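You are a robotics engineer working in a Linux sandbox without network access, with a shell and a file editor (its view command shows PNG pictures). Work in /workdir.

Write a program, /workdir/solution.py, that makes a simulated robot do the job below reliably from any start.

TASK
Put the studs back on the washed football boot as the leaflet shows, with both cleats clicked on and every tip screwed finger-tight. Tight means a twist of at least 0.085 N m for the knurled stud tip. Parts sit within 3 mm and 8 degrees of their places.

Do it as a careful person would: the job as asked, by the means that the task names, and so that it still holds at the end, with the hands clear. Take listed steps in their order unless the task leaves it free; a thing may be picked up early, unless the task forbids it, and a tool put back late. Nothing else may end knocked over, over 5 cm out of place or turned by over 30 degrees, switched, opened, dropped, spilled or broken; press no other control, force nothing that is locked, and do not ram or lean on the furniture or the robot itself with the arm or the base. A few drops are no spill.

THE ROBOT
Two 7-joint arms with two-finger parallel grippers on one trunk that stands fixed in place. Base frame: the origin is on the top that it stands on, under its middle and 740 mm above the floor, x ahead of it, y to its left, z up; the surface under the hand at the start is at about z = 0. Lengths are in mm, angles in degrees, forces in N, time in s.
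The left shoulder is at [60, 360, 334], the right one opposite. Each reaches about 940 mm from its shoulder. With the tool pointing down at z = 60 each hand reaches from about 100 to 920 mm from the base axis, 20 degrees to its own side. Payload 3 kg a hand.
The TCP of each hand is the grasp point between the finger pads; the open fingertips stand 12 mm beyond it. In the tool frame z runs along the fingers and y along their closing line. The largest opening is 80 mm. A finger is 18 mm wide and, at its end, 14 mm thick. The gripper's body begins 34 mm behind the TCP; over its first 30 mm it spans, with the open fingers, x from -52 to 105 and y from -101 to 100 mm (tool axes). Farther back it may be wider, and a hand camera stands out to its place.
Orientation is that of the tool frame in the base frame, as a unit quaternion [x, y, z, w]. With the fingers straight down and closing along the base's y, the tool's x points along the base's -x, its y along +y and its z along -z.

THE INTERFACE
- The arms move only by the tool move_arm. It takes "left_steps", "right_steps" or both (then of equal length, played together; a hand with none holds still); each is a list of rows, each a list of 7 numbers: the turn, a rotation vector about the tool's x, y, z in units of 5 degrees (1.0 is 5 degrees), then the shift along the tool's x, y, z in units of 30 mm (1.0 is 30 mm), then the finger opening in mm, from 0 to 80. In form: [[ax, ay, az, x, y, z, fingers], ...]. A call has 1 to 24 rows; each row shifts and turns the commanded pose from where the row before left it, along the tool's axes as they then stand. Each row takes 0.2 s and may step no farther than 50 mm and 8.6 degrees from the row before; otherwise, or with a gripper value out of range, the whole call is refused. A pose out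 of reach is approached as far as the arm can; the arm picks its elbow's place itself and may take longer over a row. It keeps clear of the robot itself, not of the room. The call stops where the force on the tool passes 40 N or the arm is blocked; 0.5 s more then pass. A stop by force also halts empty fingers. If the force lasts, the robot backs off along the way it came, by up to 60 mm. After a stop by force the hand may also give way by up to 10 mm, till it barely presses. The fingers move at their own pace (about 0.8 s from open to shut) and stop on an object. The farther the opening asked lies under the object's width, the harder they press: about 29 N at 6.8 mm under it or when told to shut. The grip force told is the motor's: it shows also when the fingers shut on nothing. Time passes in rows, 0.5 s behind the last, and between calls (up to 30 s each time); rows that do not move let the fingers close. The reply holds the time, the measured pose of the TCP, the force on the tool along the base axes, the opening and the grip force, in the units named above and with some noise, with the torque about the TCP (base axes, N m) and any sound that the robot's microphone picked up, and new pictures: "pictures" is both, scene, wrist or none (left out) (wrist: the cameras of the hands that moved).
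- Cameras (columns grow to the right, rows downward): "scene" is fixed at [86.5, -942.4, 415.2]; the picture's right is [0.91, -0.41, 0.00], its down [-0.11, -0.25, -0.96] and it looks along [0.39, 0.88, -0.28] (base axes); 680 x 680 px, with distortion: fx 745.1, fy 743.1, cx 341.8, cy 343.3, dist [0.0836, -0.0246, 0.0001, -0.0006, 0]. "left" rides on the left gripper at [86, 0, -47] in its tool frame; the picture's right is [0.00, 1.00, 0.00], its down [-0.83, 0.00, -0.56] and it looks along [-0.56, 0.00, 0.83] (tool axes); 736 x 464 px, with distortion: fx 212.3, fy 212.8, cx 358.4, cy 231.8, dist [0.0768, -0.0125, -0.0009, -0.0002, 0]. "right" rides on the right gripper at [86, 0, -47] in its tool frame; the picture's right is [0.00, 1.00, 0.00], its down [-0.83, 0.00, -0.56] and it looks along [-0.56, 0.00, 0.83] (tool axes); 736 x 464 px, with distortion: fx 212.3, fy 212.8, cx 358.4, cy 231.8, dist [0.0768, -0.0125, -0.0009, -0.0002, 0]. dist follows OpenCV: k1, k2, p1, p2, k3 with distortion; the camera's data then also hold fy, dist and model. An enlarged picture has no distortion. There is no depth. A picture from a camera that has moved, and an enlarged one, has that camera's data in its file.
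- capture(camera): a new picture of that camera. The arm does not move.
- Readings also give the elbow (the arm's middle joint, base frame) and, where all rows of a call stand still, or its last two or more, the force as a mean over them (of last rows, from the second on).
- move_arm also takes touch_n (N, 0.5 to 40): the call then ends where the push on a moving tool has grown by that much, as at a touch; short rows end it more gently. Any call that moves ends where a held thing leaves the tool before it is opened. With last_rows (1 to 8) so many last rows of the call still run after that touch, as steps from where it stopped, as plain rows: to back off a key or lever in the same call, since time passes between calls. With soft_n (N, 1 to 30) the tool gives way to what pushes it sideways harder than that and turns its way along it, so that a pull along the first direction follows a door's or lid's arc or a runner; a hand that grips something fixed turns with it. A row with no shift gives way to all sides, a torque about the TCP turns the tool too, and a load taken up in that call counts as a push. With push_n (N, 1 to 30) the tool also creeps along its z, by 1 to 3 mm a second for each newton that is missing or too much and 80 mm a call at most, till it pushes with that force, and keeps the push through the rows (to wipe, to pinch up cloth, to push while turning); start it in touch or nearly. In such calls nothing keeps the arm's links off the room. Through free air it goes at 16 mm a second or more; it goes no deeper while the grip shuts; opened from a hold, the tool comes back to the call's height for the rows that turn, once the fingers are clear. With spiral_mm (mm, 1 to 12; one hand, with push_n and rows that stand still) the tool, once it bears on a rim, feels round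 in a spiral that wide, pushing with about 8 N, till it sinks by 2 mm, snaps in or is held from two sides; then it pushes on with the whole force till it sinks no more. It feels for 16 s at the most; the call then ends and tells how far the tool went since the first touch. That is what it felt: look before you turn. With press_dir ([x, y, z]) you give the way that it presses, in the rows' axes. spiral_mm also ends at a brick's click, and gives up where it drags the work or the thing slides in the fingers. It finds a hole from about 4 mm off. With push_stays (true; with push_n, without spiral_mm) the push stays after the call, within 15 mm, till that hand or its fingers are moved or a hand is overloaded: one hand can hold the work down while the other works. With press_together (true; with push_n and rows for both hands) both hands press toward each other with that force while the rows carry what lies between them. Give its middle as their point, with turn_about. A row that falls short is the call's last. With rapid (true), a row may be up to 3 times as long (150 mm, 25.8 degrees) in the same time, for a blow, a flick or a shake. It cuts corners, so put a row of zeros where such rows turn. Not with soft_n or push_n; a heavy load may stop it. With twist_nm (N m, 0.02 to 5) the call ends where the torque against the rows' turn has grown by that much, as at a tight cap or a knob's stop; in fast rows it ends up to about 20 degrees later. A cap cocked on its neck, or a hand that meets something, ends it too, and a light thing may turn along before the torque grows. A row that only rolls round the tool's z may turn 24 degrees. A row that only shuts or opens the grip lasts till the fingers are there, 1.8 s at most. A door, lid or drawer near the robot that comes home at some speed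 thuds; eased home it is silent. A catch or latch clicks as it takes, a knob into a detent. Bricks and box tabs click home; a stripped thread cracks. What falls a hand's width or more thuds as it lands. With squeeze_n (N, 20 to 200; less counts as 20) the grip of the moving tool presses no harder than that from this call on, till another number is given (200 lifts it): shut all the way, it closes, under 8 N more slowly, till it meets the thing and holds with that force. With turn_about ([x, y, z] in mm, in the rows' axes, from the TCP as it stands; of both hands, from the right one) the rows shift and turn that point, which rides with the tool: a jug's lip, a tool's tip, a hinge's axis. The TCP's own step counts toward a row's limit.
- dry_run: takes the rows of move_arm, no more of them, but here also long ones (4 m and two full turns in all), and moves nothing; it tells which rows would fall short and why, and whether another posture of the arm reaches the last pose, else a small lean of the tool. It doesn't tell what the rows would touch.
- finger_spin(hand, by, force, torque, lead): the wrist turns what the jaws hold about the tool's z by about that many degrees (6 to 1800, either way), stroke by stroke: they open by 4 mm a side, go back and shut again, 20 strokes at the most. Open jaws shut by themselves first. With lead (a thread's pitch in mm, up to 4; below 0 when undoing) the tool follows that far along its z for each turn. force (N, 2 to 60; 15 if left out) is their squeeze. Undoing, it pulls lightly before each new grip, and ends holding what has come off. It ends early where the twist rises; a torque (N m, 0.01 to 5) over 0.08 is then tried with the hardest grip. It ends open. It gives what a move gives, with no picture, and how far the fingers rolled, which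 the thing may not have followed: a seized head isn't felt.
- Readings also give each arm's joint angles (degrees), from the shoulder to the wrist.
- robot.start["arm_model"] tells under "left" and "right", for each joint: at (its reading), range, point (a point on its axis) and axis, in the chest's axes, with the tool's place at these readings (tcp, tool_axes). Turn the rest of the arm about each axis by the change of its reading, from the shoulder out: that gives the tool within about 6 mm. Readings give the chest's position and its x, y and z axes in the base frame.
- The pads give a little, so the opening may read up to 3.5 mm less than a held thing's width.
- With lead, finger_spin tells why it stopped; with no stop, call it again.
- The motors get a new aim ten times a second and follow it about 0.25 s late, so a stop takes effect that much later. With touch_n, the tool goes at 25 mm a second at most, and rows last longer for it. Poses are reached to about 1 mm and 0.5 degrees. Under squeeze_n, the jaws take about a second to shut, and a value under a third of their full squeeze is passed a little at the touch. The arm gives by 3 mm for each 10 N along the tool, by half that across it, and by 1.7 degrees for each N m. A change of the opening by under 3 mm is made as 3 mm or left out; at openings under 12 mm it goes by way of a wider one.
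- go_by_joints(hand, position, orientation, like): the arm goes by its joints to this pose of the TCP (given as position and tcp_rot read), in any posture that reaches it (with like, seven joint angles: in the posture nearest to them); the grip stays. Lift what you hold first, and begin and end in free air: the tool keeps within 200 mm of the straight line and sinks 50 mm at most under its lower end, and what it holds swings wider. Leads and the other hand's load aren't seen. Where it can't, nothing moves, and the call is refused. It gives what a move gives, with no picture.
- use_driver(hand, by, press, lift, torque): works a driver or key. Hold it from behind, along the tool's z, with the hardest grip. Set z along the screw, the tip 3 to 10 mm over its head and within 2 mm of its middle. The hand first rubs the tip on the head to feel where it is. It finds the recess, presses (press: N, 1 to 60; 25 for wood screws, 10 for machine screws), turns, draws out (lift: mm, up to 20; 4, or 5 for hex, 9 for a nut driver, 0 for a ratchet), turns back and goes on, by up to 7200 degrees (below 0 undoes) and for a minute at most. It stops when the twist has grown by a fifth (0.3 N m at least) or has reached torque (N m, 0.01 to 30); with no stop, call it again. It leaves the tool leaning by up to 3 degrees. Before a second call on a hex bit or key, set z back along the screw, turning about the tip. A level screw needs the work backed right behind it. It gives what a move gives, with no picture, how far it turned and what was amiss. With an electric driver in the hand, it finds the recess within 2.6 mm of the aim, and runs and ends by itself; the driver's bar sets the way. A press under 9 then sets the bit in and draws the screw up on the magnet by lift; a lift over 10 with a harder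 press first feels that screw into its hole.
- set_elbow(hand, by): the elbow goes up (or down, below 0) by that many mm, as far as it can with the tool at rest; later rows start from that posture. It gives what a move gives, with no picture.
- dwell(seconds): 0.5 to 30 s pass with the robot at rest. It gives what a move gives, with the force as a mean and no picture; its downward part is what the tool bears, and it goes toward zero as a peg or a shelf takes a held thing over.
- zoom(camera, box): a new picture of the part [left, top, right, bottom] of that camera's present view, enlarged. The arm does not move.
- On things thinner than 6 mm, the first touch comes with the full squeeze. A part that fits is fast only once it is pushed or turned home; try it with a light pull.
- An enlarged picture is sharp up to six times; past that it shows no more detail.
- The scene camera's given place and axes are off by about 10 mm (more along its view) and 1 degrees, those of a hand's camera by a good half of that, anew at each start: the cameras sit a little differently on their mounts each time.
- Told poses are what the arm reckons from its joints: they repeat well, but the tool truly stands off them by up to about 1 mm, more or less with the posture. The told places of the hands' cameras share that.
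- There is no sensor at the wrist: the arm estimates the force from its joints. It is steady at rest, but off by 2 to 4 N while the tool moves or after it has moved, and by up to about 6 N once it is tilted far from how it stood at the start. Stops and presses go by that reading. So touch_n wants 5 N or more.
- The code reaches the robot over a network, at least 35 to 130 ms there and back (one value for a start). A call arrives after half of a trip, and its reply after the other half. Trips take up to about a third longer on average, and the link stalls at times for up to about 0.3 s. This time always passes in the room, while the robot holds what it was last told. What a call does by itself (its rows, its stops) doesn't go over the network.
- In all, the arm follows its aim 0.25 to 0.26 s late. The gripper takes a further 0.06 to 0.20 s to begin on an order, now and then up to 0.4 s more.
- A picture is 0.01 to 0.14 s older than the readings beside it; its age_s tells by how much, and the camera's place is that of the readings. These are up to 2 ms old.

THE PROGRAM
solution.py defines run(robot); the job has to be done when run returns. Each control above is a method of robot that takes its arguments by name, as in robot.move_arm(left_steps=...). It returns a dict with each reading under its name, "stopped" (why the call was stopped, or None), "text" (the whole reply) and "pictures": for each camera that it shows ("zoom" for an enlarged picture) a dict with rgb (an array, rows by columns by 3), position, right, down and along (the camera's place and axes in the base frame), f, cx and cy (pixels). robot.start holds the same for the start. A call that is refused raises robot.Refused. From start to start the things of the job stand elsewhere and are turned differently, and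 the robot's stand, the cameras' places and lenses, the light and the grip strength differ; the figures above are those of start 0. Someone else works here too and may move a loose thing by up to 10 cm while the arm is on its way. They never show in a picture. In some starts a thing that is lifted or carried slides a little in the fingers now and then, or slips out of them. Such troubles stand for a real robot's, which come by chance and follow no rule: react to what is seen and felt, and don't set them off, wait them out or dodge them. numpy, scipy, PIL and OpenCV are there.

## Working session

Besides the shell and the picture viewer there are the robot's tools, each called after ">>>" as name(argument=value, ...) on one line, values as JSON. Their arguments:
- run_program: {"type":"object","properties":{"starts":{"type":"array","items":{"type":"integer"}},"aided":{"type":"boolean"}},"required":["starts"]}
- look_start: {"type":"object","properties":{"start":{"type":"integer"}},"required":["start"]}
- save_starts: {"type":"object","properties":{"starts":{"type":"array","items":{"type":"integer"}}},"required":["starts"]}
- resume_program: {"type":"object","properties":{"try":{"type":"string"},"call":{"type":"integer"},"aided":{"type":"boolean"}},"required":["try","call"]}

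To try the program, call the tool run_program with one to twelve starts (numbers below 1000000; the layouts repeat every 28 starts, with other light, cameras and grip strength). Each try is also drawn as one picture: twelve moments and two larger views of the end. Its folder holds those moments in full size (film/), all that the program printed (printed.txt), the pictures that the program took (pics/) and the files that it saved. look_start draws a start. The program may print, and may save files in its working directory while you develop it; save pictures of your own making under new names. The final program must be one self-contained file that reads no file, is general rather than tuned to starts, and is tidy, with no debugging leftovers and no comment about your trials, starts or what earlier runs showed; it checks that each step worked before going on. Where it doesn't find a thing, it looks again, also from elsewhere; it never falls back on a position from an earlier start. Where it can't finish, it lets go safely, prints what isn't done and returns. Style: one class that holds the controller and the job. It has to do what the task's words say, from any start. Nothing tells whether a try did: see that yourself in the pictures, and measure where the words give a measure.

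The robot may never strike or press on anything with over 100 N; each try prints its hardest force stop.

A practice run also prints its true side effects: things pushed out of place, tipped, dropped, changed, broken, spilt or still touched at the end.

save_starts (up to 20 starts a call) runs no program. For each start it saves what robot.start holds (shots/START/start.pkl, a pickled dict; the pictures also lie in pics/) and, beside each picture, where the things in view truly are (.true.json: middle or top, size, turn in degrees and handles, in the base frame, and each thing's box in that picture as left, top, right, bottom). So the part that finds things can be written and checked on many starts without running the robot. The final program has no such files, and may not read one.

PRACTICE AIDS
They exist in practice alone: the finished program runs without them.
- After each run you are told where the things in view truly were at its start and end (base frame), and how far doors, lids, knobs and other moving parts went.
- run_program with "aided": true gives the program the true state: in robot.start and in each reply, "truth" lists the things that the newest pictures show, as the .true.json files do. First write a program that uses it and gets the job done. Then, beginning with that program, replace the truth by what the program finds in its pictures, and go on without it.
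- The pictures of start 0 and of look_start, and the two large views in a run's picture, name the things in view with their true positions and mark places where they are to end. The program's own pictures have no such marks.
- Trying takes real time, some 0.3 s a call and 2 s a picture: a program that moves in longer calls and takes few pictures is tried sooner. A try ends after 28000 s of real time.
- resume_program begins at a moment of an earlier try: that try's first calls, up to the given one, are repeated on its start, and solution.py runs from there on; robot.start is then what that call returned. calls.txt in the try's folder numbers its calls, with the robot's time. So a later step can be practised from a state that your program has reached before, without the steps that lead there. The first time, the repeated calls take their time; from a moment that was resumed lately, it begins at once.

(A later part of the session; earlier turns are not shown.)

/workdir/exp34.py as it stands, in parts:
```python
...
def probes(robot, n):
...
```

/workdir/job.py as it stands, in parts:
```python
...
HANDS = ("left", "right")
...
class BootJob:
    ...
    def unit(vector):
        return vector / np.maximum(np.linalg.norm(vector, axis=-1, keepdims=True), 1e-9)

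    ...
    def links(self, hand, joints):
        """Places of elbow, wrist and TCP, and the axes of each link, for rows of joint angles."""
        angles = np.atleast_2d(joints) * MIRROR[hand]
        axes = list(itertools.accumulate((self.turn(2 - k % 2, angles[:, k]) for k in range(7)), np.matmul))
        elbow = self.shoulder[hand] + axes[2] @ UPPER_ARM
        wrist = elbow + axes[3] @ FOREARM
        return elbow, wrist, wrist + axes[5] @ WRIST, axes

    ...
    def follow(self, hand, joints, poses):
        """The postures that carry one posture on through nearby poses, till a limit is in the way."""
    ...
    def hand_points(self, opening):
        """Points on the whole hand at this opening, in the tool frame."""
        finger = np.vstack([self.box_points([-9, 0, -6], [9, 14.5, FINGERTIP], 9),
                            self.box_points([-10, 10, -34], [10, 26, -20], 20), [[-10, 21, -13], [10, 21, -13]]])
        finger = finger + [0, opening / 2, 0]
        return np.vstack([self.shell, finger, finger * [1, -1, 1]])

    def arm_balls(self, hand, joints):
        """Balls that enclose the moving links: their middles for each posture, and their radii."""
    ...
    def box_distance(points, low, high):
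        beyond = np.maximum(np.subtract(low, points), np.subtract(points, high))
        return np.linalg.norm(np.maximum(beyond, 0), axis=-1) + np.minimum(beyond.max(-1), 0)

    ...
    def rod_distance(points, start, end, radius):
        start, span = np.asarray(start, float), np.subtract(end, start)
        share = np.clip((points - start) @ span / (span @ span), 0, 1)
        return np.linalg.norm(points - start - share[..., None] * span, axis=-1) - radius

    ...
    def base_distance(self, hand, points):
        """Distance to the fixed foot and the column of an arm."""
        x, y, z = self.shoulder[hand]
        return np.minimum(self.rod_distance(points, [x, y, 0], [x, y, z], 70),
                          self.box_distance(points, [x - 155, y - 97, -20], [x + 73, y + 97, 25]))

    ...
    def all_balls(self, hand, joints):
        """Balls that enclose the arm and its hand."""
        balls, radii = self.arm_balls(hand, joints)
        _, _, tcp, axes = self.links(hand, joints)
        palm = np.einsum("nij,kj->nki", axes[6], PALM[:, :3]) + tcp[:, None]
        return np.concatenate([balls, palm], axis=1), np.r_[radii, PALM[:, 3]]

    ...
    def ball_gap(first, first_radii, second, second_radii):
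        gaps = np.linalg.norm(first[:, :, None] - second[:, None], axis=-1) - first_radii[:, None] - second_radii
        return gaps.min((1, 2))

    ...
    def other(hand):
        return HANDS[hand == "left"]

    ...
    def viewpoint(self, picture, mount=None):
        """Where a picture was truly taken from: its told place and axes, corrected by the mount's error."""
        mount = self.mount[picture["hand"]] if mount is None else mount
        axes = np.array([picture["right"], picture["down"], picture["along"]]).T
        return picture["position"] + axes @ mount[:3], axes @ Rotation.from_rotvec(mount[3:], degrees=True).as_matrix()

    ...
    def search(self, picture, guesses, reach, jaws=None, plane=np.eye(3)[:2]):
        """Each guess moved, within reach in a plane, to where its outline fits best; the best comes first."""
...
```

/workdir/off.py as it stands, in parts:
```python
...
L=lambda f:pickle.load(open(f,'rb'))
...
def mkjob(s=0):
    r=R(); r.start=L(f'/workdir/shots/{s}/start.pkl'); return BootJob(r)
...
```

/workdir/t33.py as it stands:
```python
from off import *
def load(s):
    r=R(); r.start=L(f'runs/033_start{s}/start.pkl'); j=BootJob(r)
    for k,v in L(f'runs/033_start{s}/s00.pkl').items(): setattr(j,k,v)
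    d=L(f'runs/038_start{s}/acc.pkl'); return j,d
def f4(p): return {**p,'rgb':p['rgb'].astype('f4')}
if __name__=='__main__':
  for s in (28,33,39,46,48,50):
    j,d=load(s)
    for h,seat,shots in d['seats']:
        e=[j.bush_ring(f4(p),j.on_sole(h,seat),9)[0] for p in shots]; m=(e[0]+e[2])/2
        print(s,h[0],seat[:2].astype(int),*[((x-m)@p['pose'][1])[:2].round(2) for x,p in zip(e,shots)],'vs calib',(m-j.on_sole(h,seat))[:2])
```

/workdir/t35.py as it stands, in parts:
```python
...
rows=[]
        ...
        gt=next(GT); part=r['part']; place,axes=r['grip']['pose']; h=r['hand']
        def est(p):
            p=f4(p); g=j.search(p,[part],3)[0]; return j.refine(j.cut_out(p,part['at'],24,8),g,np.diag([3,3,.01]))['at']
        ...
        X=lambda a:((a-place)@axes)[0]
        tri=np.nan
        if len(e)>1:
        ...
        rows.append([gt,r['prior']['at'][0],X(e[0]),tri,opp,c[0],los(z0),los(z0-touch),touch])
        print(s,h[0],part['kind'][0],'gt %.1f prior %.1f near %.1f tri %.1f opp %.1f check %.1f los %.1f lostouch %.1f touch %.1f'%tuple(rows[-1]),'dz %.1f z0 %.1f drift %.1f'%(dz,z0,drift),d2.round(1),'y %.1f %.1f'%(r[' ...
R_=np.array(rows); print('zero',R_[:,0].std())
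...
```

```bash
cd /workdir && sed -i 's/        tri=np.nan/        tri=dz=np.nan/' t35.py && python t35.py
```

```text
28 l t gt 0.6 prior 0.7 near 0.5 tri nan opp nan check 0.3 los 0.5 lostouch 1.0 touch 0.3 dz nan z0 10.8 drift -0.3 [0.  0.  0.1] y 0.2 -0.1 12.5
28 r t gt -1.8 prior -0.8 near -0.5 tri -0.9 opp -0.9 check 0.2 los 0.4 lostouch 0.7 touch 0.2 dz -0.3 z0 11.2 drift 0.5 [-0.  -0.1 -0.2] y 0.2 0.0 12.5
28 r t gt -1.4 prior -0.3 near -0.7 tri -0.9 opp -1.1 check 0.1 los 0.5 lostouch 1.0 touch 0.3 dz -0.4 z0 10.3 drift 0.1 [ 0.2 -0.1 -0.3] y -0.3 0.1 13.0
28 l t gt 0.3 prior 0.6 near 0.4 tri 0.5 opp 0.4 check 0.1 los -0.1 lostouch 0.3 touch 0.3 dz -0.1 z0 10.6 drift -0.4 [0. 0. 0.] y 0.1 -0.2 13.0
28 r t gt -0.9 prior -0.3 near 0.1 tri 0.0 opp -0.3 check 0.4 los 0.5 lostouch 0.9 touch 0.3 dz -0.1 z0 10.7 drift -0.0 [-0.  -0.1 -0.2] y -0.3 0.3 13.0
28 l c gt -0.6 prior -0.3 near -0.1 tri nan opp nan check -0.4 los -0.2 lostouch -0.1 touch 0.1 dz nan z0 6.6 drift 0.3 [0. 0. 0.] y -0.5 -0.0 12.5
28 r w gt -1.6 prior 0.5 near 0.5 tri nan opp nan check 1.2 los 1.3 lostouch nan touch nan dz nan z0 10.0 drift 0.0 [0. 0. 0.] y -0.2 -0.1 16.5
33 l t gt -0.5 prior -0.2 near 0.0 tri -0.5 opp nan check 1.6 los 2.2 lostouch 1.9 touch -0.2 dz -0.5 z0 10.5 drift 0.4 [0. 0. 0.] y 0.1 0.4 13.0
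33 r t gt 0.3 prior 0.4 near 0.5 tri -0.3 opp 0.0 check 0.3 los 0.6 lostouch 0.7 touch 0.1 dz -0.9 z0 11.3 drift -0.6 [-0.   0.1  0.1] y 0.4 0.1 13.0
39 l t gt 0.9 prior 0.8 near 1.0 tri 1.0 opp 0.9 check 0.9 los 0.9 lostouch 1.5 touch 0.4 dz 0.0 z0 10.3 drift -1.0 [-0.   0.1  0. ] y -0.1 0.3 12.2
39 r t gt 1.1 prior -0.1 near -0.0 tri -0.4 opp -0.3 check -0.1 los -0.3 lostouch 0.5 touch 0.5 dz -0.5 z0 10.9 drift 0.6 [-0.   0.1 -0.1] y -0.0 0.1 12.2
39 l t gt 0.0 prior 0.0 near -0.1 tri 0.2 opp 0.2 check -0.1 los -0.2 lostouch 0.3 touch 0.3 dz 0.4 z0 11.0 drift -0.3 [-0.1 -0.   0. ] y 0.5 0.3 12.7
39 r t gt 1.2 prior 0.0 near -0.0 tri -0.5 opp -0.3 check -0.0 los -0.2 lostouch 0.6 touch 0.5 dz -0.3 z0 11.3 drift -0.8 [0. 0. 0.] y 0.4 0.2 12.2
39 l t gt -0.9 prior -0.3 near -0.5 tri -0.6 opp -0.5 check -0.9 los -1.0 lostouch -0.4 touch 0.4 dz -0.1 z0 11.1 drift 0.2 [-0.1 -0.   0.2] y 0.1 0.3 12.7
39 r t gt 1.1 prior -0.1 near -0.1 tri -0.6 opp -0.5 check 0.1 los 0.2 lostouch 1.1 touch 0.6 dz -0.3 z0 10.5 drift 0.2 [-0.1  0.1  0.1] y -0.7 0.6 12.7
39 l c gt -0.8 prior 0.3 near 0.1 tri -0.2 opp nan check -0.5 los -0.4 lostouch 0.2 touch 0.4 dz -0.3 z0 6.5 drift -0.2 [0. 0. 0.] y -0.2 0.3 12.2
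39 r w gt 1.6 prior 0.4 near 0.5 tri -0.0 opp 0.1 check 0.8 los 0.8 lostouch nan touch nan dz -0.6 z0 10.5 drift 0.3 [-0.4 -0.1 -0.3] y 0.3 -0.5 16.3
46 l t gt 1.1 prior 0.5 near 0.4 tri 1.0 opp 0.7 check -0.3 los -0.7 lostouch 1.2 touch 1.3 dz 0.4 z0 11.0 drift -0.3 [-0.   0.1  0.2] y -0.2 0.2 12.9
46 l t gt 0.9 prior 0.4 near 0.2 tri nan opp nan check -0.2 los -0.3 lostouch 0.5 touch 0.5 dz nan z0 10.8 drift -0.5 [-0.   0.  -0.1] y -0.3 0.4 12.6
46 r t gt 0.0 prior 0.2 near 0.3 tri nan opp nan check -0.5 los -0.6 lostouch 0.8 touch 0.9 dz nan z0 10.8 drift -1.0 [0.  0.  0.1] y -0.0 0.2 12.9
46 l c gt -1.0 prior -0.9 near -1.0 tri -1.0 opp -1.0 check -1.4 los -1.3 lostouch 0.4 touch 1.1 dz 0.2 z0 6.6 drift 1.4 [-0.  -0.1  0.1] y -0.2 0.5 13.2
48 l t gt -1.8 prior -0.5 near -0.5 tri nan opp nan check -1.3 los -1.2 lostouch -0.2 touch 0.7 dz nan z0 11.8 drift -0.5 [ 0.4 -0.1 -1.2] y -0.1 0.1 12.2
48 r t gt 1.4 prior 0.5 near 0.6 tri 0.2 opp nan check 1.9 los 2.0 lostouch 2.7 touch 0.5 dz -0.9 z0 11.5 drift -0.6 [0.2 0.1 0. ] y -0.1 -1.0 12.2
48 l t gt -0.6 prior -0.5 near -0.7 tri nan opp nan check -1.2 los -1.4 lostouch -0.5 touch 0.6 dz nan z0 10.0 drift 0.5 [ 0.  -0.1 -0.1] y -0.0 -0.1 12.7
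48 r t gt 0.1 prior -0.1 near -0.8 tri -0.9 opp -1.2 check 0.5 los 0.5 lostouch 1.3 touch 0.5 dz -0.7 z0 11.3 drift -0.2 [ 0.  -0.  -0.2] y 0.0 -0.6 12.7
48 l c gt -2.4 prior -0.8 near -1.3 tri nan opp nan check -2.0 los -1.8 lostouch -0.5 touch 0.8 dz nan z0 7.5 drift 1.2 [ 0.   0.  -0.1] y -0.8 0.0 12.8
48 r w gt -0.9 prior 0.2 near 0.2 tri nan opp nan check 0.2 los 0.2 lostouch nan touch nan dz nan z0 10.7 drift -0.4 [0. 0. 0.] y 0.3 -0.6 16.4
50 l t gt 0.1 prior 0.1 near 0.6 tri -0.1 opp 0.1 check 0.7 los 0.7 lostouch 0.4 touch -0.2 dz -0.5 z0 10.7 drift 0.0 [ 0.   0.  -0.1] y 1.2 0.1 12.7
50 r t gt -0.6 prior -0.4 near -0.4 tri nan opp nan check -0.5 los -0.4 lostouch 0.8 touch 0.8 dz nan z0 10.3 drift 0.7 [-0.1 -0.1  1.1] y -0.1 0.2 12.7
50 l t gt -0.7 prior 0.3 near 0.0 tri 0.1 opp 0.2 check -1.1 los -0.9 lostouch -0.6 touch 0.2 dz -0.2 z0 11.5 drift -0.1 [-0.1 -0.  -0.1] y -0.6 -0.2 12.7
50 r t gt -0.7 prior -0.4 near -0.3 tri nan opp nan check -0.5 los -0.4 lostouch 0.9 touch 0.9 dz nan z0 11.1 drift 0.4 [0.  0.1 0. ] y -0.1 -0.1 12.7
50 l t gt 0.0 prior 0.1 near -0.0 tri -0.5 opp nan check 0.3 los 0.4 lostouch 0.1 touch -0.2 dz -0.5 z0 10.7 drift -0.3 [0. 0. 0.] y 0.7 -0.2 12.7
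50 r t gt -0.3 prior -0.3 near -0.6 tri -0.5 opp -0.4 check -0.6 los -0.5 lostouch 1.2 touch 1.1 dz 0.1 z0 9.8 drift 0.1 [-0.  -0.  -0.1] y -0.1 0.0 12.5
50 l c gt 0.0 prior 0.3 near 0.3 tri nan opp nan check 1.0 los 1.4 lostouch 1.5 touch 0.1 dz nan z0 6.3 drift -1.0 [ 0.2 -0.2 -0.1] y -0.0 -0.2 12.9
50 r w gt -0.9 prior -0.3 near -0.4 tri -0.4 opp -0.1 check 0.8 los 0.7 lostouch nan touch nan dz -0.0 z0 9.3 drift -0.6 [0. 0. 0.] y 0.2 -0.2 16.7
zero 0.9861593198269905
prior 0.2 0.79 2.14
near 0.16 0.79 2.1
tri -0.24 0.83 1.71
opp -0.21 0.82 1.57
check 0.21 0.99 2.82
los 0.26 1.11 2.88
lostouch 0.83 0.88 2.44
```

```bash
cd /workdir && python - <<'E'
s=open('t35.py').read()
s=s.replace("        def est(p):","        sp,sa=r['side']['held']; eye=(j.viewpoint(r['side'])[0]-sp)@sa; gt=gt-20.5*eye[0]/abs(eye[1])+(.9 if part['kind']=='white' else 0)*0\n        def est(p):")
s=s.replace("        print(s,h[0]","        if part['kind']=='white' or (s,h)==(33,'left'): rows.pop(); continue\n        rows[-1]=tuple(rows[-1])\n        0 and print(s,h[0]")
s+="""
for w in (.3,.5,.7):
    for name,k in (('los',6),('lostouch',7)):
        e=w*R_[:,k]+(1-w)*R_[:,1]-R_[:,0]; print(w,name,e.mean().round(2),e.std().round(2),e.round(1) if w==.5 else '')
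print((R_[:,1]-R_[:,0]).round(1)); print((R_[:,6]-R_[:,0]).round(1)); print((R_[:,7]-R_[:,0]).round(1)); print((R_[:,4]-R_[:,0]).round(1)); print(R_[:,0].round(1))
"""
open('t36.py','w').write(s)
E
python t36.py
```

```text
zero 0.7397885582988282
prior 0.13 0.48 1.07
near 0.08 0.48 1.0
tri -0.12 0.59 1.11
opp -0.09 0.52 1.02
check 0.01 0.7 1.71
los 0.05 0.82 1.87
lostouch 0.77 0.76 2.19
0.3 los 0.11 0.51 
0.3 lostouch 0.32 0.49 
0.5 los 0.09 0.57 [-0.   1.3  1.4  0.   0.8  0.2 -0.1 -0.  -0.6 -0.2 -0.6  0.1 -0.5  0.7 -1.  -0.7 -0.4  0.   0.2  0.2 -1.1  0.4  0.3  0.2  0.2  0.3  0.4  0.1  0.1  0.8]
0.5 lostouch 0.45 0.54 [ 0.2  1.4  1.6  0.2  1.   0.3  0.   0.3 -0.3  0.  -0.2  0.4 -0.1  1.  -0.  -0.3  0.3  0.9  0.7  0.6 -0.7  0.8  1.   0.1  0.8  0.5  1.1 -0.   1.   0.8]
0.7 los 0.08 0.66 
0.7 lostouch 0.58 0.62 
[ 0.   0.7  1.   0.3  0.5  0.2 -0.1 -0.  -0.6 -0.1 -0.5  0.4 -0.7  1.1 -0.4 -0.4  0.   0.3  0.5 -0.5 -0.7  0.1  0.8 -0.1  0.2  0.9  0.5 -0.   0.2  0.3]
[-0.1  1.9  1.8 -0.3  1.2  0.3  0.  -0.  -0.7 -0.3 -0.7 -0.3 -0.4  0.4 -1.6 -1.  -0.7 -0.2 -0.2  1.  -1.6  0.8 -0.2  0.6  0.2 -0.3  0.4  0.3  0.1  1.3]
[ 0.4  2.2  2.2  0.1  1.6  0.4  0.2  0.6  0.   0.2  0.1  0.3  0.5  1.   0.4 -0.3  0.6  1.6  0.8  1.7 -0.7  1.5  1.1  0.3  1.4  0.   1.7 -0.   1.7  1.4]
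[ nan  0.6  0.1  0.2  0.4  nan -0.5  0.1 -0.7  0.1 -0.8  0.2 -1.   nan -0.1  nan  nan  0.1  nan  nan  nan -1.   nan -0.1  nan  0.8  nan  nan  0.1  nan]
[ 0.6 -1.5 -1.2  0.2 -0.7 -0.5  0.5  0.9  0.5  0.1  0.5 -0.7  0.6 -0.8  0.8  0.7  0.2 -1.2 -1.   1.   0.2 -0.2 -1.6  0.2 -0.7 -0.6 -0.8  0.1 -0.5  0.1]
```

```bash
cd /workdir
cat > t37.py <<'E'
from off import *
import re, collections
j=mkjob(0); P=j.hand_points(21); why=collections.Counter(); B=[]
for n in (0,1):
  for r in L(f'runs/038_start{n}/probes.pkl'):
    m=re.search(r'row (\d+): ([^;]*); short by ([\d.]+) mm and ([\d.]+)',r['text'])
    if not m: why[r['name'],'free']+=1; B.append({**r,'row':None}); continue
    row,w,mm,deg=int(m[1]),m[2],float(m[3]),float(m[4]); why[r['name'],w,row==1]+=1
    B.append({**r,'row':row,'why':w,'mm':mm,'deg':deg})
for k,v in sorted(why.items(),key=str): print(k,v)
pickle.dump(B,open('probesB.pkl','wb'))
print(np.histogram([b['mm'] for b in B if b['row'] and b['row']>1],[0,1,2,3,4,6,8,10,12,15,20,99]))
E
python t37.py
```

```text
('mast', "the arm would meet the robot's body", False) 163
('mast', "the arm would meet the robot's body", True) 25
('mast', 'free') 166
('mast', 'joint 2, 4 at its end (1 is at the shoulder)', False) 1
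('mast', 'joint 2, 4 at its end (1 is at the shoulder)', True) 38
('mast', 'joint 4 at its end (1 is at the shoulder)', True) 2
('mast', 'joint 4, 7 at its end (1 is at the shoulder)', True) 4
('mast', 'the arm would meet the other arm', True) 1
('oth', "the arm would meet the robot's body", False) 257
('oth', "the arm would meet the robot's body", True) 10
('oth', 'the arm is stretched', True) 17
('oth', 'the arm would meet the other arm', False) 116
('own', "the arm would meet the robot's body", False) 185
('own', "the arm would meet the robot's body", True) 16
('own', 'joint 1, 4 at its end (1 is at the shoulder)', False) 1
('own', 'joint 2, 4 at its end (1 is at the shoulder)', False) 49
('own', 'joint 4 at its end (1 is at the shoulder)', False) 108
('own', 'joint 4, 6 at its end (1 is at the shoulder)', False) 17
('own', 'joint 4, 7 at its end (1 is at the shoulder)', False) 21
('own', 'joint 4, 7 at its end (1 is at the shoulder)', True) 3
(array([  0,   0,   0,   9, 235, 168, 211, 215,  80,   0,   0]), array([ 0,  1,  2,  3,  4,  6,  8, 10, 12, 15, 20, 99]))
```

```bash
cd /workdir && cat > t38.py <<'E'
from off import *
B=L('probesB.pkl'); J={n:mkjob(i) for i,n in enumerate(HANDS)}; P=J['left'].hand_points(21)
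mast=lambda j,p:np.array([j.rod_distance(p,[-10,0,0],[-10,0,40],62),j.box_distance(p,[-125,-30,80],[68,30,112]),j.rod_distance(p,[-20,0,110],[-200,0,800],30)])
rows=[]
for b in B:
    if not b['row'] or b['row']==1 or 'meet' not in b['why'] or b['deg']>1: continue
    h=b['hand']; j=J[h]; place,ax=b['poses'][b['row']-1]; u=j.unit(b['poses'][0][0]-b['poses'][1][0]); place=place+u*b['mm']
    pts=P@ax.T+place
    q=j.follow(h,b['joints'],[(p,ax) for p in np.linspace(j.links(h,b['joints'])[2][0],b['poses'][0][0],15)]+b['poses'][:b['row']-1]+[(place,ax)])[-1]
    ok=np.linalg.norm(j.links(h,q)[2][0]-place)<2
    balls,rad=j.arm_balls(h,q); balls=balls[0]
    if b['name']=='mast':
        D=mast(j,pts); k=np.unravel_index(D.argmin(),D.shape); d=D.min(); E=mast(j,balls[8:])-rad[8:]; pt=pts[k[1]]; tp=P[k[1]]
    else:
        o=h if b['name']=='own' else j.other(h)
        D=j.base_distance(o,pts); d=D.min(); tp=P[D.argmin()]; pt=pts[D.argmin()]-j.shoulder[o]*[1,1,0]; E=j.base_distance(o,balls[10:])-rad[10:]
        if b['name']=='oth' and 'other' in b['why']:
            d2=j.ball_gap(*j.all_balls(h,q),*j.all_balls(o,b['other']))[0]; rows.append(('otharm',d,E.min() if ok else np.nan,d2,pt,tp,place[2])); continue
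    rows.append((b['name'],d,E.min() if ok else np.nan,0,pt,tp,place[2]))
pickle.dump(rows,open('probesR.pkl','wb'))
for name in ('own','oth','otharm','mast'):
    for z in (20,45,90,190):
        r=np.array([x[1:4] for x in rows if x[0]==name and abs(x[6]-z)<1])
        if len(r): print(name,z,len(r),'hand',np.percentile(r[:,0],[0,10,25,50,75,90,100]).round(),'min(hand,links)',np.percentile(np.fmin(r[:,0],r[:,1]),[0,10,25,50,75,90,100]).round(), np.percentile(r[:,2],[0,50,90,100]).round() if name=='otharm' else '')
E
python t38.py
```

```text
own 20 65 hand [  6.  17.  22.  26.  30.  33. 105.] min(hand,links) [  6.  17.  21.  25.  30.  33. 105.] 
own 45 72 hand [ 6. 19. 23. 29. 33. 34. 67.] min(hand,links) [ 6. 19. 23. 29. 33. 34. 67.] 
own 90 11 hand [ 27.  61.  77. 135. 151. 155. 157.] min(hand,links) [ 27.  47.  67. 135. 151. 155. 157.] 
own 190 37 hand [ 14.  60.  78.  86. 115. 137. 139.] min(hand,links) [ 14.  60.  78.  86. 115. 137. 139.] 
oth 20 89 hand [ 7. 19. 24. 29. 32. 34. 71.] min(hand,links) [-23.  13.  19.  27.  30.  33.  39.] 
oth 45 87 hand [ 14.  21.  26.  30.  33.  34. 148.] min(hand,links) [-15.  17.  24.  28.  32.  34. 148.] 
oth 90 78 hand [  1.  22.  26.  29.  33.  35. 128.] min(hand,links) [-23.  17.  24.  28.  31.  34. 128.] 
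oth 190 3 hand [106. 108. 110. 113. 135. 148. 156.] min(hand,links) [106. 108. 110. 113. 135. 148. 156.] 
otharm 20 2 hand [30. 30. 31. 32. 33. 34. 34.] min(hand,links) [-9. -9. -8. -7. -7. -6. -6.] [ 9. 13. 16. 17.]
otharm 45 6 hand [26. 29. 33. 37. 41. 53. 65.] min(hand,links) [-18. -17. -17. -14.   5.  16.  22.] [-0.  1. 29. 37.]
otharm 90 15 hand [-1. 18. 31. 35. 43. 57. 80.] min(hand,links) [-16.  -8.   2.  16.  24.  40.  46.] [-6. 11. 22. 39.]
otharm 190 93 hand [-31. -18. -13.  -5.   5.  18.  77.] min(hand,links) [-31. -18. -13.  -7.   4.  11.  50.] [-31.  -2.   8.  53.]
mast 20 55 hand [-30. -21. -17. -15. -11.  -1.  32.] min(hand,links) [-30. -21. -17. -15. -11.  -1.  32.] 
mast 45 54 hand [-22. -15. -14. -13. -10.  -1.  37.] min(hand,links) [-26. -15. -14. -13. -10.  -1.  37.] 
mast 90 34 hand [-19. -12.  -4.   2.   7.  11.  28.] min(hand,links) [-22. -12.  -4.   1.   7.  11.  24.] 
mast 190 20 hand [-10.  -3.   5.  12.  15.  49. 172.] min(hand,links) [-10.  -7.   1.   7.  12.  16. 172.] 
```

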